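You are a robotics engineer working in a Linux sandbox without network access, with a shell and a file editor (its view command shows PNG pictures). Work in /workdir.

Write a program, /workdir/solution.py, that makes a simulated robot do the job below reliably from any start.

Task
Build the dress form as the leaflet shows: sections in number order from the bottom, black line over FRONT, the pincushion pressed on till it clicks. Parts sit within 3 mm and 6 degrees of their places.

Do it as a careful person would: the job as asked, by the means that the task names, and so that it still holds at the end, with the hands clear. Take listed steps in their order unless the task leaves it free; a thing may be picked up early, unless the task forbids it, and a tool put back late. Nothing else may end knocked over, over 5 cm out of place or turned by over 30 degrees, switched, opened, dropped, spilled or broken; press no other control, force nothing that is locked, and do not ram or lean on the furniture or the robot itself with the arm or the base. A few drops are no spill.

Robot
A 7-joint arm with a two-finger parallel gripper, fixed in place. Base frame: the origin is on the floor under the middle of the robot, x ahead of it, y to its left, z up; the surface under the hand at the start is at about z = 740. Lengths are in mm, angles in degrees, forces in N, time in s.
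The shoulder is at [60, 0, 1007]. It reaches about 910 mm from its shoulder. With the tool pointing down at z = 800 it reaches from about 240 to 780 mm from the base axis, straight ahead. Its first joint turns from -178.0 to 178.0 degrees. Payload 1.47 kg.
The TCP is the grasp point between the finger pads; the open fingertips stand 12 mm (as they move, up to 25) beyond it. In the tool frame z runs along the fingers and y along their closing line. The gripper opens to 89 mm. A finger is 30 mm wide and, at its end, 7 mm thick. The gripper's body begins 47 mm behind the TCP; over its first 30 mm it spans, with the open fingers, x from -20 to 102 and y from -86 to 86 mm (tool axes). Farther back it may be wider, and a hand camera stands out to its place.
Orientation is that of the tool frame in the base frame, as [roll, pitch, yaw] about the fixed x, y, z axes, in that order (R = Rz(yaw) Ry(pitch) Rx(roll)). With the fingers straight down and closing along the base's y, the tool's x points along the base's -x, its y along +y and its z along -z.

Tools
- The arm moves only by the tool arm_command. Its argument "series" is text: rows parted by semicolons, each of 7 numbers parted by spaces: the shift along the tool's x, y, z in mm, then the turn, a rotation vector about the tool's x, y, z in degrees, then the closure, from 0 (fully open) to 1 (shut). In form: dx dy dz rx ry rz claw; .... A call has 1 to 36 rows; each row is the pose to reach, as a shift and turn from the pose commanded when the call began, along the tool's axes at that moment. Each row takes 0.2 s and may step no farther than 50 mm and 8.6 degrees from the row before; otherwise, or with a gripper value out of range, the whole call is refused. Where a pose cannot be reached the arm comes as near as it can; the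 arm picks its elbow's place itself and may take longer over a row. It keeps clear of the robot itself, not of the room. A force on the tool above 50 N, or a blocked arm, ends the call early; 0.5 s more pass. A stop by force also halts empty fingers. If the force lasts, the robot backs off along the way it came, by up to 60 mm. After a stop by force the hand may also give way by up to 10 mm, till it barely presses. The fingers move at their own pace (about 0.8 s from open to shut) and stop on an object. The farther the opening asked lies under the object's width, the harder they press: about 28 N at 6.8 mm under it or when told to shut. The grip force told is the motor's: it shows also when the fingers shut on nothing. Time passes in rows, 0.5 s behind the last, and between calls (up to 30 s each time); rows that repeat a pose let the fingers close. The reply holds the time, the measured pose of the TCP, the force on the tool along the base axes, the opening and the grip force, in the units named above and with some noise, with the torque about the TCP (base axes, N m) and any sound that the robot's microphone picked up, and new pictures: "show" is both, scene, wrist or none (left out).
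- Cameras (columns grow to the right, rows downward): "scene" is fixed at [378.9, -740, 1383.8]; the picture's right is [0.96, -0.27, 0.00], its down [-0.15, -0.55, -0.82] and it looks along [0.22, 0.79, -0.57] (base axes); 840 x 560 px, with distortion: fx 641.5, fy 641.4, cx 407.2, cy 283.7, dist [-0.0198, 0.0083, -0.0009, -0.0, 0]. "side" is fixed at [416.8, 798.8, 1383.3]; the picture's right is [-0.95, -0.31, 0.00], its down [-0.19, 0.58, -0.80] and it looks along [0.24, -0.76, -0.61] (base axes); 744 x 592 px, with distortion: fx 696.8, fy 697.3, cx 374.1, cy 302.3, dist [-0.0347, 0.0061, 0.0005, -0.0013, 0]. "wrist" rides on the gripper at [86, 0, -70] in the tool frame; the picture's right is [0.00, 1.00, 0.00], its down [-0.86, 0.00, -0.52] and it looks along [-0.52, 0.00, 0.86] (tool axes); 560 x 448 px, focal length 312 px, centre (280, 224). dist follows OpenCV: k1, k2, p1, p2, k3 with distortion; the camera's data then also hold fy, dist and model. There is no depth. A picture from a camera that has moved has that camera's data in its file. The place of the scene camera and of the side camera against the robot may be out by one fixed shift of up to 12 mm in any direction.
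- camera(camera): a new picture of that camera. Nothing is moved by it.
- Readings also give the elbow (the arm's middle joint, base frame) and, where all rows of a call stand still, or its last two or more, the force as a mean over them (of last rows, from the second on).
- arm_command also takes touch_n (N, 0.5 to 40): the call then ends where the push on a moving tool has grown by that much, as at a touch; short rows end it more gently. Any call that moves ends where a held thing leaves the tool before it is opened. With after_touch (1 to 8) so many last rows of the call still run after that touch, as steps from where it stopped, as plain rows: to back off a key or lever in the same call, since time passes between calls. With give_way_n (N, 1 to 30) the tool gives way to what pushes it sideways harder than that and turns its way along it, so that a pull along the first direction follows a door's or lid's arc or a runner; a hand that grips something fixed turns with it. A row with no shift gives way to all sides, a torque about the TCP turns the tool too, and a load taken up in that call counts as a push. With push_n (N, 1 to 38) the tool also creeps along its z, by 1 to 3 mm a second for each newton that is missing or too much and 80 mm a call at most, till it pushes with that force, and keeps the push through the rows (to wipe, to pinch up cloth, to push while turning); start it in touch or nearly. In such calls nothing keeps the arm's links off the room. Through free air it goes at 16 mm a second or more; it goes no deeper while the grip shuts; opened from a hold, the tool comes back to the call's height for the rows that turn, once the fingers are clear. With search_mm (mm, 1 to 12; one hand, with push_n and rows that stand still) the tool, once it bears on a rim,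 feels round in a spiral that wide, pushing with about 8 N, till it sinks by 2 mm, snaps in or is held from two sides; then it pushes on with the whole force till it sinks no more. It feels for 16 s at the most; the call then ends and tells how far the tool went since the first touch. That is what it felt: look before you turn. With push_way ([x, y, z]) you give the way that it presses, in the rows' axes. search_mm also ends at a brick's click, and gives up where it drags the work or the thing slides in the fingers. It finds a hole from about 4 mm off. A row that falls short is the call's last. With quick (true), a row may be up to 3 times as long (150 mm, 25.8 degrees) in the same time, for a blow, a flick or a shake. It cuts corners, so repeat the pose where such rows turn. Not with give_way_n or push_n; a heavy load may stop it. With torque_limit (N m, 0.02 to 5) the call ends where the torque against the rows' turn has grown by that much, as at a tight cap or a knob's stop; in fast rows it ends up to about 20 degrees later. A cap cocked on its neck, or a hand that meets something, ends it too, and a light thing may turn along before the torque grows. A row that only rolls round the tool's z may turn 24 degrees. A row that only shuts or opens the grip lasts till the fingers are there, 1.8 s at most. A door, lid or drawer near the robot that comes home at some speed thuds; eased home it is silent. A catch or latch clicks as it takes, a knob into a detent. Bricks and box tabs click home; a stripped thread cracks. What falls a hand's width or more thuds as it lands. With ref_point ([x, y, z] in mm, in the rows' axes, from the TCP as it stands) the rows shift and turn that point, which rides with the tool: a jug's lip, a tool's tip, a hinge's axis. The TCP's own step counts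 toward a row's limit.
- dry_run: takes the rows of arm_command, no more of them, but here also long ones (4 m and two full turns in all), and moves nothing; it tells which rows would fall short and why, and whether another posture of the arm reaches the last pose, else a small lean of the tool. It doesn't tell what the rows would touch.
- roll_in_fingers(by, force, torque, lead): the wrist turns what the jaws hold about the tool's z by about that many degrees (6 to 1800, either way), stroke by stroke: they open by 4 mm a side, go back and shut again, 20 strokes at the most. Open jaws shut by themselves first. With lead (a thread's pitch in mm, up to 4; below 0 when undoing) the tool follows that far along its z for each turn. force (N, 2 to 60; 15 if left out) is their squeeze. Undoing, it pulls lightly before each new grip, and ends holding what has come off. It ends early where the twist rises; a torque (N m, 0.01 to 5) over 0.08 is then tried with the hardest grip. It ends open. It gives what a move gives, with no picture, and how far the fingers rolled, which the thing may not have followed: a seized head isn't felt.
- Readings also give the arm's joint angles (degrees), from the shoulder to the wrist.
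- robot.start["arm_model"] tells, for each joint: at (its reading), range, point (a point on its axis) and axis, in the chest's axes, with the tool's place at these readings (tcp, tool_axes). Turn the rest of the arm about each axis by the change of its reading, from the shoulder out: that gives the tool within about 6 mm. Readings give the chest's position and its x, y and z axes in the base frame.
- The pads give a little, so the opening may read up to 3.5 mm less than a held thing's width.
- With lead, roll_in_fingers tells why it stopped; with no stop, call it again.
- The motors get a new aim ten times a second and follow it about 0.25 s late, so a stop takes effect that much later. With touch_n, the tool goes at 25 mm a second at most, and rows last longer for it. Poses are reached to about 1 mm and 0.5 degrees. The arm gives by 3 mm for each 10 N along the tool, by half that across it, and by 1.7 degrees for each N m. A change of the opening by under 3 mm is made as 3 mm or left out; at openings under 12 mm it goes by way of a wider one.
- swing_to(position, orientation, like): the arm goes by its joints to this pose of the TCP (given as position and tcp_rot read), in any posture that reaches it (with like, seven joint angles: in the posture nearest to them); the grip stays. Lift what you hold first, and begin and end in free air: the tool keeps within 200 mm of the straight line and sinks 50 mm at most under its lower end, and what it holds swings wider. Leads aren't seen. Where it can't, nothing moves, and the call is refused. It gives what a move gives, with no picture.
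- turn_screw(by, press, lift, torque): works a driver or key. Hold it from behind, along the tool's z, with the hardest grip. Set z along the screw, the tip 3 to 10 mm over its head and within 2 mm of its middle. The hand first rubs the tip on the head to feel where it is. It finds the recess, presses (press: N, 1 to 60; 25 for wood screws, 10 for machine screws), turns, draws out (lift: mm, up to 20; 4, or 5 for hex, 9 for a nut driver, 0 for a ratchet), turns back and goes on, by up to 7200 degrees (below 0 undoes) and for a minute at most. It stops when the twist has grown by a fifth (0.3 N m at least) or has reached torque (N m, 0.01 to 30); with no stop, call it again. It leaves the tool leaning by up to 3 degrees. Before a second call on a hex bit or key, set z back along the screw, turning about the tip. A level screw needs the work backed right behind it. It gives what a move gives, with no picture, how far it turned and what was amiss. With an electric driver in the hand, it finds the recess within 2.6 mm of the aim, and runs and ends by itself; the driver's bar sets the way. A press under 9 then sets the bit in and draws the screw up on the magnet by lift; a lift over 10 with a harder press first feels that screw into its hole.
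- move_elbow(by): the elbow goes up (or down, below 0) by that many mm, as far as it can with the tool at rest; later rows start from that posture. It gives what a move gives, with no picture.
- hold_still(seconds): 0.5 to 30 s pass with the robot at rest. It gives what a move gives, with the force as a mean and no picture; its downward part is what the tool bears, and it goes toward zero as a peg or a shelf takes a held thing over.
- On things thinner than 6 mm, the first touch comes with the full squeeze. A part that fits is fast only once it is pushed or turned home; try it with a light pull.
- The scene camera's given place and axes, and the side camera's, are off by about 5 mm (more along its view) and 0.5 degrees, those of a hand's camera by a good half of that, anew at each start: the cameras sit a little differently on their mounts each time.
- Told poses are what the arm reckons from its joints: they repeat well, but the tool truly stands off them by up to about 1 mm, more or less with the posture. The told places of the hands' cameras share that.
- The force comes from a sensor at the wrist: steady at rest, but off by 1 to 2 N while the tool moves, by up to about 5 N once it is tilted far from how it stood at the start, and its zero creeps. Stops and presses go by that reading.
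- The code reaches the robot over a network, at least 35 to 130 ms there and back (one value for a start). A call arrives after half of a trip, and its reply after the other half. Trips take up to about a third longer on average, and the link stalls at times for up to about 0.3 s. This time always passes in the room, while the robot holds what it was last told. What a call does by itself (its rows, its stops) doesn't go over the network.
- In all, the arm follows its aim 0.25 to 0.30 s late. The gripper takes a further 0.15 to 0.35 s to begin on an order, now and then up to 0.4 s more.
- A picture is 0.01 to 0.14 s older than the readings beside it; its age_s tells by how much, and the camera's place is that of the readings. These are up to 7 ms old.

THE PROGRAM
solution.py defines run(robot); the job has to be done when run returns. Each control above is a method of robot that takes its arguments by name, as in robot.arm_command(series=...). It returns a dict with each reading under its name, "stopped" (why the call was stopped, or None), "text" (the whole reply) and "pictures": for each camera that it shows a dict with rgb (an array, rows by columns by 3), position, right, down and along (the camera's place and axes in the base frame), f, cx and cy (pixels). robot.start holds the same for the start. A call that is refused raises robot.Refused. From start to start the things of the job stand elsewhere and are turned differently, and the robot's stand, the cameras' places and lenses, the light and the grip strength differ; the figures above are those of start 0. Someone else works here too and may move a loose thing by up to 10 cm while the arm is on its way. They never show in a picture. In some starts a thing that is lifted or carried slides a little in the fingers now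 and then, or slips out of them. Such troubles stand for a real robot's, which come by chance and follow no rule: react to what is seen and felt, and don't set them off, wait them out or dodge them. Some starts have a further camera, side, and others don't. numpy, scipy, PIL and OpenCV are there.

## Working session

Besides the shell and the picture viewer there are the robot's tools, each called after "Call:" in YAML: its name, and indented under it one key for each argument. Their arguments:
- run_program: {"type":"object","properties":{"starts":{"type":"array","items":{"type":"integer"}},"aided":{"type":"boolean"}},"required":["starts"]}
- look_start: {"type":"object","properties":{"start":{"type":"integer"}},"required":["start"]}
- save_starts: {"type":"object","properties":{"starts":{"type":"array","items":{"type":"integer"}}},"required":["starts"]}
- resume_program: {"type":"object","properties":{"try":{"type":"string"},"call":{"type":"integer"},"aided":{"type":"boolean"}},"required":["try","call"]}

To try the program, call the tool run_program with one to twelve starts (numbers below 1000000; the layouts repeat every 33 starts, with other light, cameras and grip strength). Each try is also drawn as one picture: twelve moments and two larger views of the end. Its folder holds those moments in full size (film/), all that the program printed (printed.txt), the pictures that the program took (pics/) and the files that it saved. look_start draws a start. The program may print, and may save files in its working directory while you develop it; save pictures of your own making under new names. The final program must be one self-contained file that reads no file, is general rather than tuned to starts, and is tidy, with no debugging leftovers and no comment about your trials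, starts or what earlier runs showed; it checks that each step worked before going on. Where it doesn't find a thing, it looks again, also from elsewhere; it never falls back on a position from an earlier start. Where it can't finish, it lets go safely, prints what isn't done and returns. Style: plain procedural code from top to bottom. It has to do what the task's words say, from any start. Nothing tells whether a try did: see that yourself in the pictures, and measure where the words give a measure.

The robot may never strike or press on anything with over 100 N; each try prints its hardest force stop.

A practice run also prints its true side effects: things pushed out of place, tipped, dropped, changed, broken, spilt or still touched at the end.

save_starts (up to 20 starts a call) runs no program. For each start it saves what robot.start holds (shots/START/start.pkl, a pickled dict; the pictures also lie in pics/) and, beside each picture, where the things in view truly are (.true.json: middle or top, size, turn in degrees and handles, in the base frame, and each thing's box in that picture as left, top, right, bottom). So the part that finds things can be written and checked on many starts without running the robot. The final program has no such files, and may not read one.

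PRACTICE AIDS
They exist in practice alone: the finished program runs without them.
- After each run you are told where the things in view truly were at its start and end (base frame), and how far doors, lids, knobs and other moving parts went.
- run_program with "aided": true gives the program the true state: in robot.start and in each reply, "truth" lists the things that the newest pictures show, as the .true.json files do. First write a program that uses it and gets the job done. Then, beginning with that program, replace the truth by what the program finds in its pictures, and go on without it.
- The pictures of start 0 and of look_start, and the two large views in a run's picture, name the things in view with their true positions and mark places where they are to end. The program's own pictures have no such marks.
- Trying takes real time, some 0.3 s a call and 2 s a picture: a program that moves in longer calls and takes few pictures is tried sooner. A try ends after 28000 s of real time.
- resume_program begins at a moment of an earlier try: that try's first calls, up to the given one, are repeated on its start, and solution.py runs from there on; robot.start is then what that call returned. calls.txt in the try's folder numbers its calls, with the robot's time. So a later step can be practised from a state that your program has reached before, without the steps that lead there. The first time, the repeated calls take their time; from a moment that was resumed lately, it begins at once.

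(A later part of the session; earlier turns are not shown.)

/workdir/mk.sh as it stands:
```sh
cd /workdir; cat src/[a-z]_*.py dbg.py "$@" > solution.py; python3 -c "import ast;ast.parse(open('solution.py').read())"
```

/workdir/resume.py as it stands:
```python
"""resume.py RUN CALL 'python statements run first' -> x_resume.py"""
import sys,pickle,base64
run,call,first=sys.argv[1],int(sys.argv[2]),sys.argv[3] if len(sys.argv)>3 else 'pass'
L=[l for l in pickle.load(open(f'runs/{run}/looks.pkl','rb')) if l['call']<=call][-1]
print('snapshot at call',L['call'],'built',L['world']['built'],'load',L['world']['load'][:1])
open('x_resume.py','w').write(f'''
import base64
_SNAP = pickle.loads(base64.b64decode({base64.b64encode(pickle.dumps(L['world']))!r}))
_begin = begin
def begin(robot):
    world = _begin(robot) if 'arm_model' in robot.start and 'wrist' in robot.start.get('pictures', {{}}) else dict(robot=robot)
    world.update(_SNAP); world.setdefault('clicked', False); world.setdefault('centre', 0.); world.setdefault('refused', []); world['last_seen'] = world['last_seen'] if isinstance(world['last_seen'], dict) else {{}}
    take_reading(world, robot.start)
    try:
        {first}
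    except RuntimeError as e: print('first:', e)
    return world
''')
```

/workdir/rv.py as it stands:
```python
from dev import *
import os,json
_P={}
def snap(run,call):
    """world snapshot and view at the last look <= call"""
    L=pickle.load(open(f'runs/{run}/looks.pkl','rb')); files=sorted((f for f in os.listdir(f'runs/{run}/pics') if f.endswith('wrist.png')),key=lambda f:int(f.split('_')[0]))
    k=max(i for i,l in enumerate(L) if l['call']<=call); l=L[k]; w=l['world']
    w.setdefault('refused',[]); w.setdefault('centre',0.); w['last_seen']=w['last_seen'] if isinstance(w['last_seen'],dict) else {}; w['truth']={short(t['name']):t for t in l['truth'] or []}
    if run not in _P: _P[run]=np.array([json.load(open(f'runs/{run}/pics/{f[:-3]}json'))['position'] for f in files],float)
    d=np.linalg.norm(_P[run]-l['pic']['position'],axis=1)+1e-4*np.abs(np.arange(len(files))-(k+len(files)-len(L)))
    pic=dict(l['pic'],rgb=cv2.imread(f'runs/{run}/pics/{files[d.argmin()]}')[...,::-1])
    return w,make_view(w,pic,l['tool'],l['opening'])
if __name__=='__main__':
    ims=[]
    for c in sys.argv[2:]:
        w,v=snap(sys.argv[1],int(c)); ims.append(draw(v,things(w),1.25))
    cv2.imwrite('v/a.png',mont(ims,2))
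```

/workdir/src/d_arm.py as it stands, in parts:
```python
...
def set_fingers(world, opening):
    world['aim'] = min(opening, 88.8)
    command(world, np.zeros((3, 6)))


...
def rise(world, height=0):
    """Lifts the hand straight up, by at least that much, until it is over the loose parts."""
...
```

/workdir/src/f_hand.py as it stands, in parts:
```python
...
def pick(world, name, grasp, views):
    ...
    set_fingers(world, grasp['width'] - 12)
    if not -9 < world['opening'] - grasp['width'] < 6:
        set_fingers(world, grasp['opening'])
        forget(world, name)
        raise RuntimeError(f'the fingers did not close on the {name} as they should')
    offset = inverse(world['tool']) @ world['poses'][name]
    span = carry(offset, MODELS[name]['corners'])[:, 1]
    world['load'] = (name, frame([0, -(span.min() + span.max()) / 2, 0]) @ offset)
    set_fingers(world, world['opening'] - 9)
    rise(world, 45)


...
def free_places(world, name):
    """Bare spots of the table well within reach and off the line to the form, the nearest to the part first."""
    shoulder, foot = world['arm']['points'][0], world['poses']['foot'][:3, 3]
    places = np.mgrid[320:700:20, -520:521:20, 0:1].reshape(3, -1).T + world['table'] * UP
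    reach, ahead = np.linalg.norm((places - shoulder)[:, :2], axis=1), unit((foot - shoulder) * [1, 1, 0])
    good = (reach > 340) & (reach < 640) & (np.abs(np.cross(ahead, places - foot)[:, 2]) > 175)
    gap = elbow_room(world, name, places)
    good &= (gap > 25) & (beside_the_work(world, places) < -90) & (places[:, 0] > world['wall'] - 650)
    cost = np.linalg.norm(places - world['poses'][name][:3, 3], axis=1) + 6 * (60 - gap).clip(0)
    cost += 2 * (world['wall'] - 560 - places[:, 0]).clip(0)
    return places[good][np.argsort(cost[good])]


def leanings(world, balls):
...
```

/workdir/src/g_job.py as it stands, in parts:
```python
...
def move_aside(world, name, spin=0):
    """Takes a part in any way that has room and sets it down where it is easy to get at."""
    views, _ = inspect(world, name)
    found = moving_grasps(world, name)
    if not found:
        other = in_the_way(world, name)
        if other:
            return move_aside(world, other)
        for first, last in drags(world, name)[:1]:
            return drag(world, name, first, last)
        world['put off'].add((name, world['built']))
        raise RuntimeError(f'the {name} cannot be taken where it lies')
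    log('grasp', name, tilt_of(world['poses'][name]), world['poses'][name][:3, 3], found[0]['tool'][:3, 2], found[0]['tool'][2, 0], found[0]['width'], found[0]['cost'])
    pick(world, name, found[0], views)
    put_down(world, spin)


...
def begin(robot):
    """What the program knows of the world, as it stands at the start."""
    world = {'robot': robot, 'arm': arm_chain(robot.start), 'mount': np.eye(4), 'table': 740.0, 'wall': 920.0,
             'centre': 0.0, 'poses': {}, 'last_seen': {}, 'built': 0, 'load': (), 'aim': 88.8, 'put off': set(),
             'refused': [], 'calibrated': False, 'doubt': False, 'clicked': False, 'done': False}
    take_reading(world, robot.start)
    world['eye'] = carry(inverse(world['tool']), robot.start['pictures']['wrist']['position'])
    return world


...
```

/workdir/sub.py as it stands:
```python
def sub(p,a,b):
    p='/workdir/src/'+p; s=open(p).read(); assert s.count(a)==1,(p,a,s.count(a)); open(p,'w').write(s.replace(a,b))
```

```bash
cd /workdir; python3 - <<'EOF'
from sub import sub
sub('g_job.py','''        if other:
            return move_aside(world, other)
''','''        if other:
            world['hemmed in'].add(name)
            return move_aside(world, other)
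''')
sub('g_job.py',"""'put off': set(),
             'refused': [], 'calibrated': False, 'doubt': False, 'clicked': False, 'done': False}""","""'put off': set(),
             'hemmed in': set(), 'refused': [], 'calibrated': False, 'doubt': False, 'clicked': False, 'done': False}""")
sub('f_hand.py','''    cost += 2 * (world['wall'] - 560 - places[:, 0]).clip(0)
''','''    cost += 2 * (world['wall'] - 560 - places[:, 0]).clip(0)
    for other in world['hemmed in'] & set(world['poses']) - {name}:
        cost += 10 * (500 - np.linalg.norm(places - world['poses'][other][:3, 3], axis=1)).clip(0)
''')
sub('f_hand.py','''    set_fingers(world, world['opening'] - 9)
    rise(world, 45)
''','''    world['hemmed in'].discard(name)
    set_fingers(world, world['opening'] - 9)
    rise(world, 45)
''')
EOF
sed -i "s/w.setdefault('centre',0.);/w.setdefault('centre',0.); w.setdefault('hemmed in',set());/" rv.py; sed -i "s/world.setdefault('centre', 0.);/world.setdefault('centre', 0.); world.setdefault('hemmed in', set());/" resume.py
grep -h drift runs/035*/log.txt | tr -d '[]' | awk '{d=sqrt($4^2+$5^2+$6^2); r=sqrt($7^2+$8^2+$9^2); k=(d>=2||r>=1)?"retake":"small"; n[k]++; if(k=="retake") s=s" "$1":"int(d)"/"int(r)} END{for(k in n) print k,n[k]; print s}'; python3 resume.py 035_start120 161; sh mk.sh x_resume.py
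```

```text
small 119
retake 8
 20:2/0 75:2/0 921:2/0 1209:2/0 1221:2/0 1473:2/0 1494:2/0 1858:3/0
snapshot at call 161 built 1 load ()
```

Call:
resume_program:
  try: "035_start120"
  call: 161
  aided: true

```text
start 120: the program ran to its end; ended at 1245 s after 723 calls; force stops 0; side effects: none; picture: runs/036_start120/film.png
truly, at the start (base frame, mm): iron form foot middle [480.0, -129.0, 755.0], turned 174.0 degrees; form post middle [367.0, -466.0, 774.0], turned 56.0 degrees; form plate middle [512.0, 157.0, 753.0], turned -5.0 degrees; seat section middle [601.0, -376.0, 751.0], turned 178.0 degrees; hip section middle [627.0, 55.0, 751.0], turned -102.0 degrees; haunch section middle [527.0, -498.0, 751.0], turned -73.0 degrees; belly section middle [615.0, -144.0, 751.0], turned 5.0 degrees; waist section middle [714.0, -369.0, 751.0], turned -69.0 degrees; midriff section middle [390.0, -321.0, 751.0], turned 74.0 degrees; rib section middle [775.0, 53.0, 751.0], turned -61.0 degrees; bust section middle [730.0, -481.0, 751.0], turned -71.0 degrees; chest section middle [391.0, 49.0, 751.0], turned -81.0 degrees; shoulder section middle [707.0, -107.0, 751.0], turned -89.0 degrees; form neck middle [598.0, -610.0, 759.0], turned 129.0 degrees; neck ring middle [521.0, -254.0, 744.0], turned -169.0 degrees; red pincushion middle [653.0, -288.0, 754.0], turned -75.0 degrees
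truly, at the end (base frame, mm): iron form foot middle [480.0, -129.0, 755.0], turned 174.0 degrees; form post middle [480.0, -129.0, 786.0], turned 175.0 degrees; form plate middle [480.0, -129.0, 819.0], turned -5.0 degrees; seat section middle [480.0, -131.0, 837.0], turned 175.0 degrees; hip section middle [480.0, -132.0, 854.0], turned 175.0 degrees; haunch section middle [480.0, -132.0, 871.0], turned 175.0 degrees; belly section middle [480.0, -130.0, 888.0], turned 175.0 degrees; waist section middle [481.0, -129.0, 905.0], turned 175.0 degrees; midriff section middle [481.0, -127.0, 922.0], turned 175.0 degrees; rib section middle [481.0, -124.0, 939.0], turned 175.0 degrees; bust section middle [481.0, -125.0, 956.0], turned 175.0 degrees; chest section middle [481.0, -126.0, 973.0], turned 175.0 degrees; shoulder section middle [480.0, -128.0, 990.0], turned 175.0 degrees; form neck middle [481.0, -129.0, 1014.0], turned 175.0 degrees; neck ring middle [481.0, -128.0, 1020.0], turned 71.0 degrees; red pincushion middle [481.0, -128.0, 1038.0], turned -112.0 degrees
The dress form is built, and the pincushion has clicked home.
built 16 cpu 30
```

```bash
cd /workdir; sh mk.sh
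```

```text
(no output)
```

Call:
run_program:
  starts: [76,85,84,53,55]
  aided: true

```text
start 76: the program ran to its end; ended at 1109 s after 799 calls; force stops 0; side effects: none; picture: runs/037_start76/film.png
truly, at the start (base frame, mm): iron form foot middle [433.0, -147.0, 755.0], turned 173.0 degrees; form post middle [620.0, -79.0, 774.0], turned 21.0 degrees; form plate middle [386.0, 128.0, 753.0], turned 173.0 degrees; seat section middle [618.0, -205.0, 751.0], turned -82.0 degrees; hip section middle [638.0, 144.0, 751.0], turned -88.0 degrees; haunch section middle [486.0, -385.0, 751.0], turned -80.0 degrees; belly section middle [548.0, 84.0, 751.0], turned -93.0 degrees; waist section middle [659.0, -314.0, 751.0], turned -102.0 degrees; midriff section middle [406.0, -264.0, 751.0], turned -83.0 degrees; rib section middle [720.0, 163.0, 751.0], turned -88.0 degrees; bust section middle [653.0, -416.0, 751.0], turned 143.0 degrees; chest section middle [536.0, 219.0, 751.0], turned -12.0 degrees; shoulder section middle [693.0, -17.0, 751.0], turned -93.0 degrees; form neck middle [814.0, -354.0, 759.0], turned -129.0 degrees; neck ring middle [552.0, -23.0, 744.0], turned 121.0 degrees; red pincushion middle [690.0, -137.0, 754.0], turned 81.0 degrees
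truly, at the end (base frame, mm): iron form foot middle [433.0, -147.0, 755.0], turned 173.0 degrees; form post middle [433.0, -147.0, 786.0], turned -7.0 degrees; form plate middle [433.0, -147.0, 819.0], turned 173.0 degrees; seat section middle [433.0, -149.0, 837.0], turned 173.0 degrees; hip section middle [432.0, -150.0, 854.0], turned 173.0 degrees; haunch section middle [432.0, -150.0, 871.0], turned 173.0 degrees; belly section middle [432.0, -148.0, 888.0], turned 173.0 degrees; waist section middle [433.0, -147.0, 905.0], turned 173.0 degrees; midriff section middle [433.0, -145.0, 922.0], turned 173.0 degrees; rib section middle [433.0, -143.0, 939.0], turned 173.0 degrees; bust section middle [433.0, -143.0, 956.0], turned 173.0 degrees; chest section middle [433.0, -145.0, 973.0], turned 173.0 degrees; shoulder section middle [433.0, -147.0, 990.0], turned 173.0 degrees; form neck middle [433.0, -148.0, 1014.0], turned 172.0 degrees; neck ring middle [433.0, -148.0, 1020.0], turned 59.0 degrees; red pincushion middle [433.0, -148.0, 1038.0], turned -30.0 degrees
Trouble: the waist slipped out of the fingers
Trouble: the chest slipped out of the fingers
The dress form is built, and the pincushion has clicked home.
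built 16 cpu 40

start 85: the program ran to its end; ended at 1015 s after 697 calls; force stops 0; side effects: none; picture: runs/037_start85/film.png
truly, at the start (base frame, mm): iron form foot middle [591.0, -36.0, 755.0], turned 163.0 degrees; form post middle [758.0, -138.0, 774.0], turned -73.0 degrees; form plate middle [405.0, -2.0, 753.0], turned -87.0 degrees; seat section middle [619.0, -172.0, 751.0], turned -70.0 degrees; hip section middle [624.0, 279.0, 751.0], turned -92.0 degrees; haunch section middle [421.0, -273.0, 751.0], turned -89.0 degrees; belly section middle [596.0, 111.0, 751.0], turned -104.0 degrees; waist section middle [636.0, -273.0, 751.0], turned -89.0 degrees; midriff section middle [401.0, -165.0, 751.0], turned -93.0 degrees; rib section middle [704.0, 236.0, 751.0], turned -81.0 degrees; bust section middle [511.0, -323.0, 751.0], turned -109.0 degrees; chest section middle [499.0, 178.0, 751.0], turned -57.0 degrees; shoulder section middle [708.0, 107.0, 751.0], turned -103.0 degrees; form neck middle [477.0, -427.0, 759.0], turned 85.0 degrees; neck ring middle [768.0, 334.0, 744.0], turned 87.0 degrees; red pincushion middle [726.0, -43.0, 754.0], turned 56.0 degrees
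truly, at the end (base frame, mm): iron form foot middle [591.0, -36.0, 755.0], turned 163.0 degrees; form post middle [591.0, -36.0, 786.0], turned 73.0 degrees; form plate middle [591.0, -36.0, 819.0], turned 163.0 degrees; seat section middle [591.0, -38.0, 837.0], turned 163.0 degrees; hip section middle [590.0, -38.0, 854.0], turned 163.0 degrees; haunch section middle [590.0, -38.0, 871.0], turned 163.0 degrees; belly section middle [591.0, -37.0, 888.0], turned 163.0 degrees; waist section middle [591.0, -35.0, 905.0], turned 163.0 degrees; midriff section middle [592.0, -34.0, 922.0], turned 163.0 degrees; rib section middle [593.0, -31.0, 939.0], turned 163.0 degrees; bust section middle [592.0, -31.0, 956.0], turned 163.0 degrees; chest section middle [592.0, -33.0, 973.0], turned 163.0 degrees; shoulder section middle [591.0, -35.0, 990.0], turned 163.0 degrees; form neck middle [591.0, -36.0, 1014.0], turned 163.0 degrees; neck ring middle [591.0, -35.0, 1020.0], turned -99.0 degrees; red pincushion middle [591.0, -35.0, 1038.0], turned -110.0 degrees
The dress form is built, and the pincushion has clicked home.
built 16 cpu 31

start 84: the program ran to its end; ended at 885 s after 670 calls; force stops 0; side effects: none; picture: runs/037_start84/film.png
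truly, at the start (base frame, mm): iron form foot middle [403.0, 39.0, 755.0], turned -102.0 degrees; form post middle [723.0, 12.0, 774.0], turned -86.0 degrees; form plate middle [478.0, 258.0, 753.0], turned -163.0 degrees; seat section middle [634.0, 4.0, 751.0], turned -81.0 degrees; hip section middle [627.0, 369.0, 751.0], turned -87.0 degrees; haunch section middle [420.0, -184.0, 751.0], turned -90.0 degrees; belly section middle [545.0, 135.0, 751.0], turned 133.0 degrees; waist section middle [688.0, -135.0, 751.0], turned 95.0 degrees; midriff section middle [524.0, -94.0, 751.0], turned -131.0 degrees; rib section middle [723.0, 379.0, 751.0], turned -66.0 degrees; bust section middle [609.0, -145.0, 751.0], turned -93.0 degrees; chest section middle [486.0, 378.0, 751.0], turned 164.0 degrees; shoulder section middle [699.0, 219.0, 751.0], turned -92.0 degrees; form neck middle [709.0, -204.0, 759.0], turned -164.0 degrees; neck ring middle [454.0, 176.0, 744.0], turned 160.0 degrees; red pincushion middle [715.0, 90.0, 754.0], turned -114.0 degrees
truly, at the end (base frame, mm): iron form foot middle [403.0, 39.0, 755.0], turned -102.0 degrees; form post middle [403.0, 39.0, 786.0], turned -102.0 degrees; form plate middle [403.0, 40.0, 819.0], turned 78.0 degrees; seat section middle [405.0, 39.0, 837.0], turned -103.0 degrees; hip section middle [405.0, 39.0, 854.0], turned -103.0 degrees; haunch section middle [405.0, 39.0, 871.0], turned -103.0 degrees; belly section middle [404.0, 39.0, 888.0], turned -103.0 degrees; waist section middle [403.0, 40.0, 905.0], turned -103.0 degrees; midriff section middle [401.0, 40.0, 922.0], turned -103.0 degrees; rib section middle [398.0, 41.0, 939.0], turned -103.0 degrees; bust section middle [399.0, 41.0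, 956.0], turned -103.0 degrees; chest section middle [400.0, 41.0, 973.0], turned -103.0 degrees; shoulder section middle [403.0, 40.0, 990.0], turned -103.0 degrees; form neck middle [403.0, 40.0, 1014.0], turned -104.0 degrees; neck ring middle [402.0, 40.0, 1020.0], turned 55.0 degrees; red pincushion middle [403.0, 40.0, 1038.0], turned -106.0 degrees
The belly is not where it was.
Trouble: the belly lies otherwise than planned for
The dress form is built, and the pincushion has clicked home.
built 16 cpu 33

start 53: the program ran to its end; ended at 953 s after 684 calls; force stops 0; side effects: none; picture: runs/037_start53/film.png
truly, at the start (base frame, mm): iron form foot middle [484.0, -72.0, 755.0], turned 91.0 degrees; form post middle [647.0, -44.0, 774.0], turned 130.0 degrees; form plate middle [515.0, 74.0, 753.0], turned -79.0 degrees; seat section middle [612.0, -182.0, 751.0], turned -57.0 degrees; hip section middle [617.0, 244.0, 751.0], turned -97.0 degrees; haunch section middle [535.0, -371.0, 751.0], turned -80.0 degrees; belly section middle [604.0, 35.0, 751.0], turned -87.0 degrees; waist section middle [709.0, -214.0, 751.0], turned -68.0 degrees; midriff section middle [463.0, -202.0, 751.0], turned -123.0 degrees; rib section middle [731.0, 242.0, 751.0], turned -114.0 degrees; bust section middle [670.0, -346.0, 751.0], turned -82.0 degrees; chest section middle [459.0, 207.0, 751.0], turned -96.0 degrees; shoulder section middle [706.0, 46.0, 751.0], turned -114.0 degrees; form neck middle [349.0, -163.0, 759.0], turned 120.0 degrees; neck ring middle [382.0, 13.0, 744.0], turned -35.0 degrees; red pincushion middle [708.0, -95.0, 754.0], turned 100.0 degrees
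truly, at the end (base frame, mm): iron form foot middle [484.0, -72.0, 755.0], turned 91.0 degrees; form post middle [484.0, -72.0, 786.0], turned -179.0 degrees; form plate middle [484.0, -72.0, 819.0], turned -89.0 degrees; seat section middle [482.0, -72.0, 837.0], turned 92.0 degrees; hip section middle [482.0, -72.0, 854.0], turned 92.0 degrees; haunch section middle [481.0, -72.0, 871.0], turned 92.0 degrees; belly section middle [483.0, -72.0, 888.0], turned 91.0 degrees; waist section middle [484.0, -72.0, 905.0], turned 91.0 degrees; midriff section middle [486.0, -72.0, 922.0], turned 91.0 degrees; rib section middle [488.0, -72.0, 939.0], turned 91.0 degrees; bust section middle [487.0, -72.0, 956.0], turned 92.0 degrees; chest section middle [486.0, -72.0, 973.0], turned 92.0 degrees; shoulder section middle [483.0, -71.0, 990.0], turned 91.0 degrees; form neck middle [483.0, -71.0, 1014.0], turned 91.0 degrees; neck ring middle [483.0, -71.0, 1020.0], turned 59.0 degrees; red pincushion middle [483.0, -71.0, 1038.0], turned -21.0 degrees
The dress form is built, and the pincushion has clicked home.
built 16 cpu 36

start 55: the program ran to its end; ended at 1315 s after 887 calls; force stops 0; side effects: none; picture: runs/037_start55/film.png
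truly, at the start (base frame, mm): iron form foot middle [497.0, -63.0, 755.0], turned -94.0 degrees; form post middle [739.0, 162.0, 774.0], turned 155.0 degrees; form plate middle [512.0, 98.0, 753.0], turned -138.0 degrees; seat section middle [600.0, -182.0, 751.0], turned -95.0 degrees; hip section middle [600.0, 250.0, 751.0], turned -97.0 degrees; haunch section middle [508.0, -321.0, 751.0], turned -97.0 degrees; belly section middle [610.0, -2.0, 751.0], turned -76.0 degrees; waist section middle [712.0, -174.0, 751.0], turned -87.0 degrees; midriff section middle [502.0, -196.0, 751.0], turned -75.0 degrees; rib section middle [740.0, 244.0, 751.0], turned -96.0 degrees; bust section middle [711.0, -359.0, 751.0], turned -89.0 degrees; chest section middle [440.0, 228.0, 751.0], turned 118.0 degrees; shoulder section middle [609.0, 127.0, 751.0], turned -93.0 degrees; form neck middle [621.0, -344.0, 759.0], turned 87.0 degrees; neck ring middle [406.0, -204.0, 744.0], turned 169.0 degrees; red pincushion middle [607.0, -98.0, 754.0], turned -99.0 degrees
truly, at the end (base frame, mm): iron form foot middle [497.0, -63.0, 755.0], turned -94.0 degrees; form post middle [498.0, -63.0, 786.0], turned 86.0 degrees; form plate middle [498.0, -63.0, 819.0], turned 86.0 degrees; seat section middle [500.0, -63.0, 837.0], turned -94.0 degrees; hip section middle [500.0, -63.0, 854.0], turned -94.0 degrees; haunch section middle [500.0, -63.0, 871.0], turned -95.0 degrees; belly section middle [498.0, -63.0, 888.0], turned -95.0 degrees; waist section middle [497.0, -63.0, 905.0], turned -95.0 degrees; midriff section middle [495.0, -63.0, 922.0], turned -94.0 degrees; rib section middle [493.0, -62.0, 939.0], turned -94.0 degrees; bust section middle [494.0, -62.0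, 956.0], turned -94.0 degrees; chest section middle [496.0, -63.0, 973.0], turned -94.0 degrees; shoulder section middle [498.0, -63.0, 990.0], turned -94.0 degrees; form neck middle [499.0, -63.0, 1014.0], turned -95.0 degrees; neck ring middle [498.0, -62.0, 1020.0], turned 134.0 degrees; red pincushion middle [498.0, -63.0, 1038.0], turned 156.0 degrees
Trouble: the fingers met something on their way down to the bust
Trouble: there is no room beside the bust
Trouble: the midriff slipped out of the fingers
Trouble: the neck slipped out of the fingers
The dress form is built, and the pincushion has clicked home.
built 16 cpu 58
```

```bash
cd /workdir && cat clean.sh && sh clean.sh && wc solution.py && cp solution.py final_v2.py && grep -n "dbg\|log(" solution.py | head; ls
```

```text
cd /workdir; cat src/[a-z]_*.py | grep -v '^ *log(' > solution.py; python3 -c "import solution"; awk 'length>120 {print FILENAME": "FNR": "length}' solution.py; python3 -m pyflakes solution.py 2>/dev/null; wc -l solution.py
1694 solution.py
 1694 10977 85776 solution.py
395:        logs = np.log(cv2.GaussianBlur(view['rgb'], (0, 0), 0.8) + 4) @ mix.T
1009:        light = np.log(sample(view['tone'], project(view, points))[..., 0].clip(0) + 6)
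P.json
base.py
cal.pkl
clean.sh
crops.py
dbg.py
dev.py
ex1.py
ex2.py
ex3.py
ex4.py
ex5.py
final_v1.py
final_v2.py
fitshape.py
ims.pkl
mk.sh
mont.py
o1.txt
o2.txt
pics
pv.py
resume.py
runs
rv.py
shapes.py
shots
slips.py
solution.py
src
start0
stat1.py
state.pkl
sub.py
sumlog.sh
t1.py
t10.py
t11.py
t12.py
t13.py
t14.py
t15.py
t16.py
t17.py
t18.py
t19.py
t2.py
t20.py
t21.py
t22.py
t23.py
t24.py
t25.pkl
t25.py
t26.py
t27.py
t3.py
t4.py
t5.py
t6.py
t7.py
t8.py
t9.py
tab.py
ten.pkl
top.py
v
vis.py
worlds.pkl
x_drop.py
x_drop2.py
x_probe.py
x_resume.py
x_survey.py
```

```bash
cd /workdir && sed -n 1,480p solution.py
```

```text
"""Builds the dress form: post into the foot, plate, sections 1 to 10, neck, ring, pincushion.

Every part is found by fitting its outline to the hand camera's pictures. Poses are 4 x 4 matrices in
the base frame, in mm and degrees. A part's origin is at its bottom, on the form's axis; its front is -y.
"""
import cv2
import numpy as np
from scipy.sparse.csgraph import dijkstra
from scipy.spatial import ConvexHull
from scipy.spatial.transform import Rotation

UP = np.array([0.0, 0.0, 1.0])
SECTIONS = ('seat', 'hip', 'haunch', 'belly', 'waist', 'midriff', 'rib', 'bust', 'chest', 'shoulder')
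ORDER = ('foot', 'post', 'plate') + SECTIONS + ('neck', 'ring', 'pincushion')

# Half length, depth to the front and depth to the back: at the seams between the sections, and half way up each.
SEAMS = ((39, 24, 26), (42, 25, 29), (43, 26, 31), (39, 25, 27), (33, 23, 22),
         (30, 22, 20), (32, 25, 21), (36, 33, 23), (38, 30, 25), (43, 23, 23))
MIDDLES = ((40.5, 24.5, 27.5), (42.4, 25.5, 30.1), (41.8, 25.5, 27.9), (35.7, 23.8, 24.1), (30.9, 22.3, 20.6),
           (30.5, 23.2, 20.3), (34.0, 29.7, 22.0), (36.8, 32.0, 24.2), (40.8, 26.2, 24.2))
# Each section's tenon against the wood beside it: logarithms of red over green, green over blue, and brightness.
TENON_COLOURS = np.array([(0.94, -0.16, -0.63), (0.36, 0.37, -0.23), (0.0, 0.73, -0.08), (-0.64, 0.26, -0.47),
                          (-1.09, -0.37, -0.1), (-0.52, -0.78, -0.36), (0.31, -0.95, -0.44), (0.22, -0.43, 0.18),
                          (-0.14, -0.29, 0.38), (-0.1, -0.25, -0.52)])

# How far a fit may move a pose, by shift and by turn.
ON_TABLE = (20, 20, 0.05, 0.05, 0.05, 20)
ROUGHLY_ON_TABLE = (10, 10, 3, 0.3, 0.3, 15)
LOOSE = (8, 8, 3, 8, 8, 12)
IN_HAND = (4, 0.7, 3, 2, 8, 4)
ON_FORM = (1, 1, 0.05, 0.05, 0.05, 2)


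# ---------------------------------------------------------------- geometry

def unit(v):
    return v / np.maximum(np.linalg.norm(v, axis=-1, keepdims=True), 1e-9)


def wrap(angle, period=360):
    return (angle + period / 2) % period - period / 2


def heading(angle):
    return np.array([np.cos(np.radians(angle)), np.sin(np.radians(angle)), 0.0])


def bearing(v):
    return np.degrees(np.arctan2(v[..., 1], v[..., 0]))


def frame(position=(0, 0, 0), turn=(0, 0, 0)):
    T = np.eye(4)
    T[:3, :3] = Rotation.from_rotvec(np.array(turn, float), degrees=True).as_matrix()
    T[:3, 3] = position
    return T


def inverse(T):
    return np.linalg.inv(T)


def carry(T, points):
    return np.asarray(points, float) @ T[:3, :3].T + T[:3, 3]


def turn_of(T):
    return Rotation.from_matrix(T[:3, :3]).as_rotvec(degrees=True)


def tilt_of(T):
    return np.degrees(np.arccos(np.clip(T[2, 2], -1, 1)))


def turned(T, turn, about):
    return frame(about, turn) @ frame(-np.asarray(about, float)) @ T


def levelled(T, z):
    return frame([T[0, 3], T[1, 3], z], bearing(T[:3, 0]) * UP)


# ---------------------------------------------------------------- shapes

def oval(z, half, front=None, back=None, power=2.0, count=64):
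    angle = (np.arange(count) + 0.5) * 2 * np.pi / count
    c, s = np.cos(angle), np.sin(angle)
    front = half if front is None else front
    back = front if back is None else back
    r = (np.abs(c) ** power + np.abs(s) ** power) ** (-1 / power)
    return np.c_[half * r * c, np.where(s < 0, front, back) * r * s, np.full(count, z)]


def oblong(z, a, b, x=0.0, y=0.0):
    return np.array([[x + a, y + b, z], [x - a, y + b, z], [x - a, y - b, z], [x + a, y - b, z]], float)


def solid_edges(rings):
    """Edges of a stack of rings: both ends and the normals of the two faces that meet there."""
    here = np.array(rings)
    ahead = np.roll(here, -1, 1)
    side = unit(np.cross(ahead[1:] - here[:-1], here[1:] - ahead[:-1]))
    lid = np.tile(UP, (1, here.shape[1], 1))
    faces = np.concatenate([-lid, side, lid])
    around = np.stack([here, ahead, faces[:-1], faces[1:]], 2)
    upward = np.stack([here[:-1], here[1:], np.roll(side, 1, 1), side], 2)
    return np.concatenate([around, upward]).reshape(-1, 4, 3)


def marking(points, normal, closed=True):
    normal = np.broadcast_to(normal, points.shape)
    edges = np.stack([points, np.roll(points, -1, 0), normal, normal], 1)
    return edges if closed else edges[:-1]


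def black_line(rings, half_width):
    spine = np.array([[0, ring[:, 1].min(), ring[0, 2]] for ring in rings])
    normal = unit(np.cross([1, 0, 0], np.diff(spine, axis=0)))
    side = np.outer(np.broadcast_to(half_width, len(spine)), [1, 0, 0])
    return [marking(spine + way * side, np.r_[normal, normal[-1:]], False) for way in (-1, 1)]


def make_model(solids, marks=(), pitch=1.6, **facts):
    """Points along all edges of some convex solids and of the marks on them, with the solids' bounding planes."""
    groups = [solid_edges(rings) for rings in solids] + list(marks)
    edges = np.concatenate(groups)
    owner = np.concatenate([np.full(len(group), i) for i, group in enumerate(groups)])
    counts = np.maximum(1, np.round(np.linalg.norm(edges[:, 1] - edges[:, 0], axis=1) / pitch)).astype(int)
    share = np.concatenate([(np.arange(count) + 0.5) / count for count in counts])
    edges, owner = np.repeat(edges, counts, 0), np.repeat(owner, counts)
    clouds = [np.concatenate([ring[::max(1, len(ring) // 24)] for ring in rings]) for rings in solids]
    corners = np.concatenate(clouds)
    middle = (corners.min(0) + corners.max(0)) / 2
    return dict(points=edges[:, 0] + share[:, None] * (edges[:, 1] - edges[:, 0]),
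                tangents=unit(edges[:, 1] - edges[:, 0]), normals=edges[:, 2:], owner=owner,
                sharp=((edges[:, 2] * edges[:, 3]).sum(1) < 0.85) | (owner >= len(solids)),
                hulls=[np.unique(np.round(ConvexHull(cloud).equations, 4), axis=0) for cloud in clouds],
                clouds=clouds, corners=corners, middle=middle, radius=np.linalg.norm(corners - middle, axis=1).max(),
                wall=np.array(solids[0]), extents=np.array([(cloud @ DIRECTIONS.T).max(0) for cloud in clouds]),
                **facts)


def make_models():
    """Facts: colour, the turn after which it looks the same, its height over the part below, how far it slides on."""
    def tenon(z):
        return [oblong(z, 10, 5.5), oblong(z + 4.5, 10, 5.5), oblong(z + 6, 8.5, 4)]

    def slab(*levels):
        return [oval(*level, power=2.3) for level in levels]

    mortise = marking(oblong(0, 10.3, 5.8), -UP)
    models = {}
    models['foot'] = make_model(
        [[oval(0, 58.8, 46.4), oval(2, 61.5, 49.1), oval(6.7, 61.5, 49.1), oval(11.3, 51.4, 41), oval(12, 40, 32)],
         [oblong(12, 17, 17), oblong(30, 17, 17)]],
        [marking(oblong(30, 10.2, 10.2), UP), marking(oblong(12.4, 18.3, 6.8, y=-27.6), UP)],
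        colour='black', period=360, rise=0, lead=0)
    models['post'] = make_model(
        [[oblong(0, 8.4, 8.4), oblong(1.4, 9.8, 9.8), oblong(66.6, 9.8, 9.8), oblong(68, 8.4, 8.4)]],
        colour='brown', period=90, rise=12, lead=18)
    models['plate'] = make_model(
        [slab((0, 33.9, 19.9), (20, 38.9, 24.9)), tenon(20)], [marking(oblong(0, 10.3, 10.3), -UP)],
        colour='brown', period=180, rise=54, lead=14)
    for i, name in enumerate(SECTIONS[:-1]):
        rings = slab((0, *SEAMS[i]), (8.5, *MIDDLES[i]), (17, *SEAMS[i + 1]))
        models[name] = make_model([rings, tenon(17)], black_line(rings, 0.06 * MIDDLES[i][0]) + [mortise],
                                  colour='wood', period=360, rise=17 if i else 20, lead=6)
    rings = slab((0, *SEAMS[-1]), (8.2, 42.1, 21.1, 22), (11, 38.2, 19.7, 20.8), (17, 17, 14, 15))
    models['shoulder'] = make_model(
        [rings, tenon(17)], black_line(rings, [2.6, 2.5, 2.3, 1]) + [marking(rings[-1], UP), mortise],
        colour='wood', period=360, rise=17, lead=6)
    rings = slab((0, 17, 14, 15), (20, 14, 14, 14))
    pin = [oval(20, 3.9, count=24), oval(37, 3.9, count=24), oval(38, 2.9, count=24)]
    models['neck'] = make_model([rings, pin], black_line(rings, 1) + [mortise],
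                                colour='wood', period=360, rise=17, lead=6)
    models['ring'] = make_model(
        [[oval(0, 15.1), oval(1.1, 16.2), oval(7.9, 16.2), oval(9, 15.1)]],
        [marking(oval(9, 4.2, count=24), UP), marking(oval(0, 4.2, count=24), -UP)],
        colour='brown', period=0, rise=20, lead=18)
    dome = ((11.8, 16.2), (14.2, 16.9), (17.8, 16.9), (21.2, 15.4), (24, 12.6), (26.1, 8.3), (27, 3.5))
    models['pincushion'] = make_model(
        [[oval(0, 15.6), oval(11.8, 15.6)], [oval(*level) for level in dome]],
        [marking(oval(0, 4.2, count=24), -UP)], colour='red', period=0, rise=9, lead=9)
    sheet = [carry(frame(turn=[0, -60, 0]), oblong(z, 148.5, 210, x=148.5)) for z in (-1, 0)]
    models['leaflet'] = make_model([sheet], pitch=6)
    models['leaflet']['extents'][0] = (np.r_[sheet[1], oblong(0, 100, 210, x=100)] @ DIRECTIONS.T).max(0)
    return models


DIRECTIONS = np.array([heading(k * 360 / count) * np.cos(np.radians(rise)) + UP * np.sin(np.radians(rise))
                       for rise, count in ((-90, 1), (-60, 8), (-30, 12), (0, 24), (30, 12), (60, 8), (90, 1))
                       for k in range(count)])
MODELS = make_models()


def finger_reach(opening):
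    """How far the fingertips stand beyond the TCP."""
    return np.interp(opening, [0, 18, 36, 53, 71, 89], [25.2, 25.6, 24.9, 22.8, 19.0, 12.7])


def finger_model(opening):
    tip, inner = finger_reach(opening), opening / 2
    solids = []
    for side in (-1, 1):
        solids += [[oblong(z, 15.5, 3.7, y=side * (inner + 3.8)) for z in (tip - 44, tip + 0.5)],
                   [oblong(z, 12, 5, y=side * (inner + 11)) for z in (tip - 45, tip - 17)],
                   [oblong(-58, 21, 30, y=side * (inner / 2 + 36)), oblong(tip - 40, 21, 9, y=side * (inner + 14))]]
    return make_model(solids, pitch=100)


# ---------------------------------------------------------------- fitting outlines to pictures

def make_view(world, picture, tool, opening):
    told = np.eye(4)
    told[:3, :3] = Rotation.from_matrix(np.array([picture[k] for k in ('right', 'down', 'along')]).T).as_matrix()
    told[:3, 3] = picture['position']
    rgb = cv2.GaussianBlur(picture['rgb'].astype(np.float32), (0, 0), 0.7)
    tone = rgb @ np.array([[0.3, 0.55, 0.15], [1.0, -0.2, -0.8], [-0.4, 0.9, -0.5]], np.float32).T
    return dict(told=told, camera=told @ world['mount'], focal=picture['f'], rgb=rgb, tone=tone,
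                centre=np.array([picture['cx'], picture['cy']]) - 0.5, tool=tool, fingers=finger_model(opening))


def project(view, points):
    local = (np.asarray(points) - view['camera'][:3, 3]) @ view['camera'][:3, :3]
    return view['centre'] + view['focal'] * local[..., :2] / np.maximum(local[..., 2:], 1.0)


def on_plane(view, pixels, z):
    camera = view['camera']
    rays = (pixels - view['centre']) / view['focal'] @ camera[:3, :2].T + camera[:3, 2]
    return camera[:3, 3] + rays * (z - camera[2, 3]) / np.minimum(rays[..., 2:], -1e-3)


def in_picture(view, pixels, border=4):
    return np.all((pixels > border) & (pixels < np.array(view['rgb'].shape[1::-1]) - 1 - border), -1)


def sample(image, pixels):
    flat = pixels.reshape(-1, 2).astype(np.float32)
    padded = np.concatenate([flat, np.zeros((512 - len(flat) % 512, 2), np.float32)]).reshape(-1, 512, 2)
    values = cv2.remap(image, padded, None, cv2.INTER_CUBIC, borderMode=cv2.BORDER_REPLICATE)
    return values.reshape((-1,) + image.shape[2:])[:len(flat)].reshape(pixels.shape[:-1] + image.shape[2:])


def behind(points, eye, planes):
    """Whether a convex solid lies between the points and the eye."""
    distance = np.linalg.norm(eye - points, axis=1)
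    rate = unit(eye - points) @ planes[:, :3].T
    crossing = -(points @ planes[:, :3].T + planes[:, 3]) / np.where(np.abs(rate) < 1e-9, 1e-9, rate)
    enter = np.where(rate < 0, crossing, 0).max(1).clip(0)
    leave = np.minimum(np.where(rate >= 0, crossing, 1e9).min(1), distance)
    return leave - enter > 0.6


def unhidden(view, points, others):
    """Which points show in the picture, past the fingers and the other things (pairs of model and pose)."""
    eye = view['camera'][:3, 3]
    seen = in_picture(view, project(view, points))
    for model, T in [(view['fingers'], view['tool'])] + others:
        to_thing = carry(T, model['middle']) - eye
        along = unit(points - eye) @ to_thing
        near = np.flatnonzero(seen & (to_thing @ to_thing - along ** 2 < model['radius'] ** 2))
        if len(near):
            local = carry(inverse(T), np.vstack([points[near], eye]))
            seen[near] = ~np.any([behind(local[:-1], local[-1], planes) for planes in model['hulls']], 0)
    return seen


def outline(view, model, T, others):
    """The edge points that show, their normals in the picture, and the share of the outline that they make up."""
    eye = carry(inverse(T), view['camera'][:3, 3])
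    facing = np.einsum('ik,ijk->ij', unit(eye - model['points']), model['normals'])
    kept = np.flatnonzero((facing.prod(1) < 0) | (model['sharp'] & (facing.min(1) > 0.12)))
    for i, planes in enumerate(model['hulls']):
        kept = kept[~behind(model['points'][kept], eye, planes) | (model['owner'][kept] == i)]
    points = carry(T, model['points'][kept])
    along = project(view, points + model['tangents'][kept] @ T[:3, :3].T) - project(view, points)
    seen = unhidden(view, points, others)
    long = np.linalg.norm(along, axis=1) * np.linalg.norm(eye - model['middle']) > 0.25 * view['focal']
    return points[seen & long], unit(along[seen & long])[:, ::-1] * [1, -1], seen.sum() / max(1, len(seen))


def find_edges(view, pixels, normals, reach):
    """For each pixel, the offset of the likeliest edge along its normal and how distinct that edge is."""
    steps = np.arange(-reach - 1, reach + 1.01, 0.5)
    at = pixels[:, None] + normals[:, None] * steps[:, None]
    across = normals[:, None, ::-1] * [1, -1]
    profile = sum(sample(view['tone'], at + k * across) for k in (-1, 0, 1)) / 3
    slope = np.linalg.norm(profile[:, 2:] - profile[:, :-2], axis=2) * np.sqrt(80 / (profile[:, 1:-1, 0] + 25))
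    before, peak, after = slope[:, :-2], slope[:, 1:-1], slope[:, 2:]
    offset = steps[2:-2] + 0.25 * (before - after) / np.minimum(before - 2 * peak + after, -1e-6)
    is_peak = (peak >= before) & (peak >= after) & (peak > 2.5)
    best = np.arange(len(pixels)), (is_peak * peak / (peak + 10) * np.exp(-(offset / reach) ** 2)).argmax(1)
    return offset[best] * is_peak[best], (peak[best] / (peak[best] + 8)) ** 2 * is_peak[best]


def edge_errors(view, model, T, others, reach):
    """Edge points, pixels of edge shift for each mm that they move, their errors in pixels and their weights."""
    points, normals, _ = outline(view, model, T, others)
    error, weight = find_edges(view, project(view, points), normals, reach)
    axes = view['camera'][:3, :3]
    local = (points - view['camera'][:3, 3]) @ axes
    rate = np.c_[normals, -(normals * local[:, :2]).sum(1) / local[:, 2]] * view['focal'] / local[:, 2:]
    return points, rate @ axes.T, error, weight / (1 + (error / (0.35 * reach)) ** 2)


def motion_rates(points, rate, about, axes):
    return np.c_[rate @ axes, np.radians(np.cross(points - about, rate)) @ axes]


def fit(views, pieces, T, others, leeway, reaches=(6, 4, 3, 2, 2), axes=np.eye(3)):
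    """Moves a rigid group (pairs of model and pose within it) onto its edges; leeway is by shift and by turn."""
    stiffness = 1 / np.square(leeway)
    pivot = carry(pieces[-1][1], pieces[-1][0]['middle'])
    moved = np.zeros(6)
    for reach in reaches:
        matrix, pull = np.diag(stiffness), -stiffness * moved
        placed = [(model, T @ offset) for model, offset in pieces]
        about = carry(T, pivot)
        for view in views:
            for i, (model, pose) in enumerate(placed):
                points, rate, error, weight = edge_errors(view, model, pose, others + placed[i + 1:], reach)
                rates = motion_rates(points, rate, about, axes)
                matrix += rates.T @ (rates * weight[:, None])
                pull += rates.T @ (weight * error)
        step = np.linalg.solve(matrix, pull)
        moved += step
        T = frame(axes @ step[:3]) @ turned(T, axes @ step[3:], about)
    return T


def support(view, model, T, others):
    """How well the picture's edges bear out a pose (0 to 1), and the share of the outline that shows."""
    points, normals, share = outline(view, model, T, others)
    if len(points) < 15:
        return 0.0, 0.0
    error, weight = find_edges(view, project(view, points), normals, 2)
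    return np.mean(np.minimum(1, 5 * weight) * np.exp(-(error / 0.9) ** 2)), share


def calibrate(world, views):
    """Fits how the camera sits on the hand and the table's height, together with the parts that lie on it."""
    names = [name for name in ORDER if name in world['poses'] and tilt_of(world['poses'][name]) < 3]
    for reach in (6, 5, 4, 3, 2, 2):
        matrix = np.diag([0.02] * 3 + [1.0] * 3 + [0.05] + [0.01] * 3 * len(names))
        pull = np.zeros(len(matrix))
        for view in views:
            for i, name in enumerate(names):
                T = world['poses'][name]
                points, rate, error, weight = edge_errors(view, MODELS[name], T, things(world, name), reach)
                own = motion_rates(points, rate, T[:3, 3], np.eye(3))
                camera = motion_rates(points, rate, view['camera'][:3, 3], view['camera'][:3, :3])
                rates = np.c_[-camera, own[:, [2, 0, 1, 5]]]
                columns = list(range(7)) + [7 + 3 * i, 8 + 3 * i, 9 + 3 * i]
                matrix[np.ix_(columns, columns)] += rates.T @ (rates * weight[:, None])
                pull[columns] += rates.T @ (weight * error)
        step = np.linalg.solve(matrix, pull)
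        world['mount'] = world['mount'] @ frame(step[:3], step[3:6])
        world['table'] += step[6]
        for name, (x, y, yaw) in zip(names, step[7:].reshape(-1, 3)):
            T = frame([x, y, 0]) @ world['poses'][name] @ frame(turn=yaw * UP)
            world['poses'][name] = levelled(T, world['table'])
        for view in views:
            view['camera'] = view['told'] @ world['mount']


def things(world, *left_out):
    return [(MODELS[name], T) for name, T in world['poses'].items() if name not in left_out]


def alone(name):
    return [(MODELS[name], np.eye(4))]


# ---------------------------------------------------------------- finding the parts

def beside_the_work(world, points):
    """How far points lie to the left or right of the work area, which is centred on the parts as first found."""
    return np.abs(points[..., 1] - world['centre'] + 60) - 530


def over_table(world, points):
    return (points[..., 0] > 195) & (points[..., 0] < 960) & (beside_the_work(world, points) < 0)


def by_the_robot(point):
    """Whether a point is on the robot's stand or at the table's edge before it, where a gap catches what rolls."""
    return (70 if abs(point[1]) < 180 else 150) < point[0] < 215


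def colours(world, view):
    """Each pixel's colour against the table's: logarithms of red over green, green over blue, and brightness."""
    if 'colours' not in view:
        mix = np.array([[1, -1, 0], [0, 1, -1], [1 / 3, 1 / 3, 1 / 3]], np.float32)
        logs = np.log(cv2.GaussianBlur(view['rgb'], (0, 0), 0.8) + 4) @ mix.T
        pixels = np.mgrid[8:logs.shape[1]:16, 8:logs.shape[0]:16].reshape(2, -1).T
        points = on_plane(view, pixels, world['table'])
        bare = over_table(world, points) & unhidden(view, points, things(world))
        values = sample(logs, pixels[bare] if bare.sum() > 20 else pixels)
        warmth = values[:, 0] + values[:, 1]
        view['colours'] = logs - np.median(values[warmth <= np.percentile(warmth, 70)], 0)
    return view['colours']


def colour_mask(world, view, colour):
    """The pixels of one of the parts' colours, with enclosed spots such as digits and tenons filled in."""
    if colour not in view:
        red, yellow, light = np.moveaxis(colours(world, view), 2, 0)
        warmth, balance = red + yellow, yellow - red
        mask = {'wood': (warmth > 0.24) & (balance > 0.03),
                'brown': (red > 0.11) & (red < 0.9) & (balance < -0.07),
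                'red': (red > 0.8) | ((warmth > 0.8) & (light < 0.2)),
                'black': (red > 0.035) & (warmth < 0.36) & (balance > -0.1) & (light < -0.9 + 3.5 * warmth)}[colour]
        mask = cv2.morphologyEx(mask.astype(np.uint8), cv2.MORPH_CLOSE, np.ones((3, 3), np.uint8))
        borders, family = cv2.findContours(mask, cv2.RETR_CCOMP, cv2.CHAIN_APPROX_SIMPLE)
        for i, border in enumerate(borders):
            parent = family[0, i, 3]
            if parent >= 0 and cv2.contourArea(border) < 0.4 * cv2.contourArea(borders[parent]):
                cv2.fillPoly(mask, [border], 1)
        view[colour] = mask > 0
    return view[colour]


def paint(canvas, view, placed, corner=0, scale=1.0):
    for model, T in placed:
        for cloud in model['clouds']:
            pixels = np.clip((project(view, carry(T, cloud)) - corner) * scale, -3000, 3000)
            cv2.fillConvexPoly(canvas, cv2.convexHull(np.round(pixels * 8).astype(np.int32)), 1, shift=3)
    return canvas


def covered(view, placed, grow=0):
    mask = paint(np.zeros(view['rgb'].shape[:2], np.uint8), view, placed)
    return cv2.dilate(mask, np.ones((2 * grow + 1, 2 * grow + 1), np.uint8)) > 0


def tenon_match(world, view, name, T, unseen=0.85):
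    """How well the tenon's colour suits a section's number (0 to 1), or a given value where it does not show."""
    if name not in SECTIONS:
        return 1.0
    points = carry(T, np.r_[oblong(23, 6.5, 2), oval(17, 14, 10.5, count=16)])
    facing = unit(view['camera'][:3, 3] - points[0]) @ T[:3, 2]
    if facing < 0.35 or not unhidden(view, points, things(world, name)).all():
        return unseen
    values = sample(colours(world, view), project(view, points))
    colour = np.median(values[:4], 0) - np.median(values[4:], 0)
    strength = np.clip(TENON_COLOURS @ colour / np.square(TENON_COLOURS).sum(1), 0.6, 1.4)
    distance = np.linalg.norm((colour - strength[:, None] * TENON_COLOURS) * [1, 1, 0.6], axis=1)
    return np.exp(-((distance[SECTIONS.index(name)] - distance.min()) / 0.3) ** 2)


def distance_to(view, model, T):
    return np.linalg.norm(view['camera'][:3, 3] - carry(T, model['middle']))


def lifted(view, name, T, height):
    """The pose that shows at the same place in a picture, but lies higher."""
    sight = view['camera'][:3, 3] - carry(T, MODELS[name]['middle'])
    return frame(sight * height / sight[2]) @ T


def judge(world, view, name, T):
    """How well a picture bears out a part's pose by edges and colours (0 to 1), and the share of it that shows."""
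    model, others = MODELS[name], things(world, name)
    edges, share = support(view, model, T, others)
    if share < 0.3:
        return 0.0, 0.0
    hand = [(view['fingers'], view['tool'])]
    nearer = [other for other in others if distance_to(view, *other) < distance_to(view, model, T)]
    inside = covered(view, [(model, T)]) & ~covered(view, nearer + hand, 1)
    rim = covered(view, [(model, T)], 5) & ~covered(view, [(model, T)], 3) & ~covered(view, others + hand, 1)
    mask = colour_mask(world, view, model['colour'])
    fill, spill = ((mask & inside).sum() + 1) / (inside.sum() + 1), (mask & rim).sum() / (rim.sum() + 1)
    return edges * min(1.0, fill / 0.8) * (1 - 0.5 * spill), share


def verdict(world, views, name, T):
    scores, shares = np.array([judge(world, view, name, T) for view in views]).T
    return (scores * shares ** 2).sum() / max((shares ** 2).sum(), 1e-6)
```

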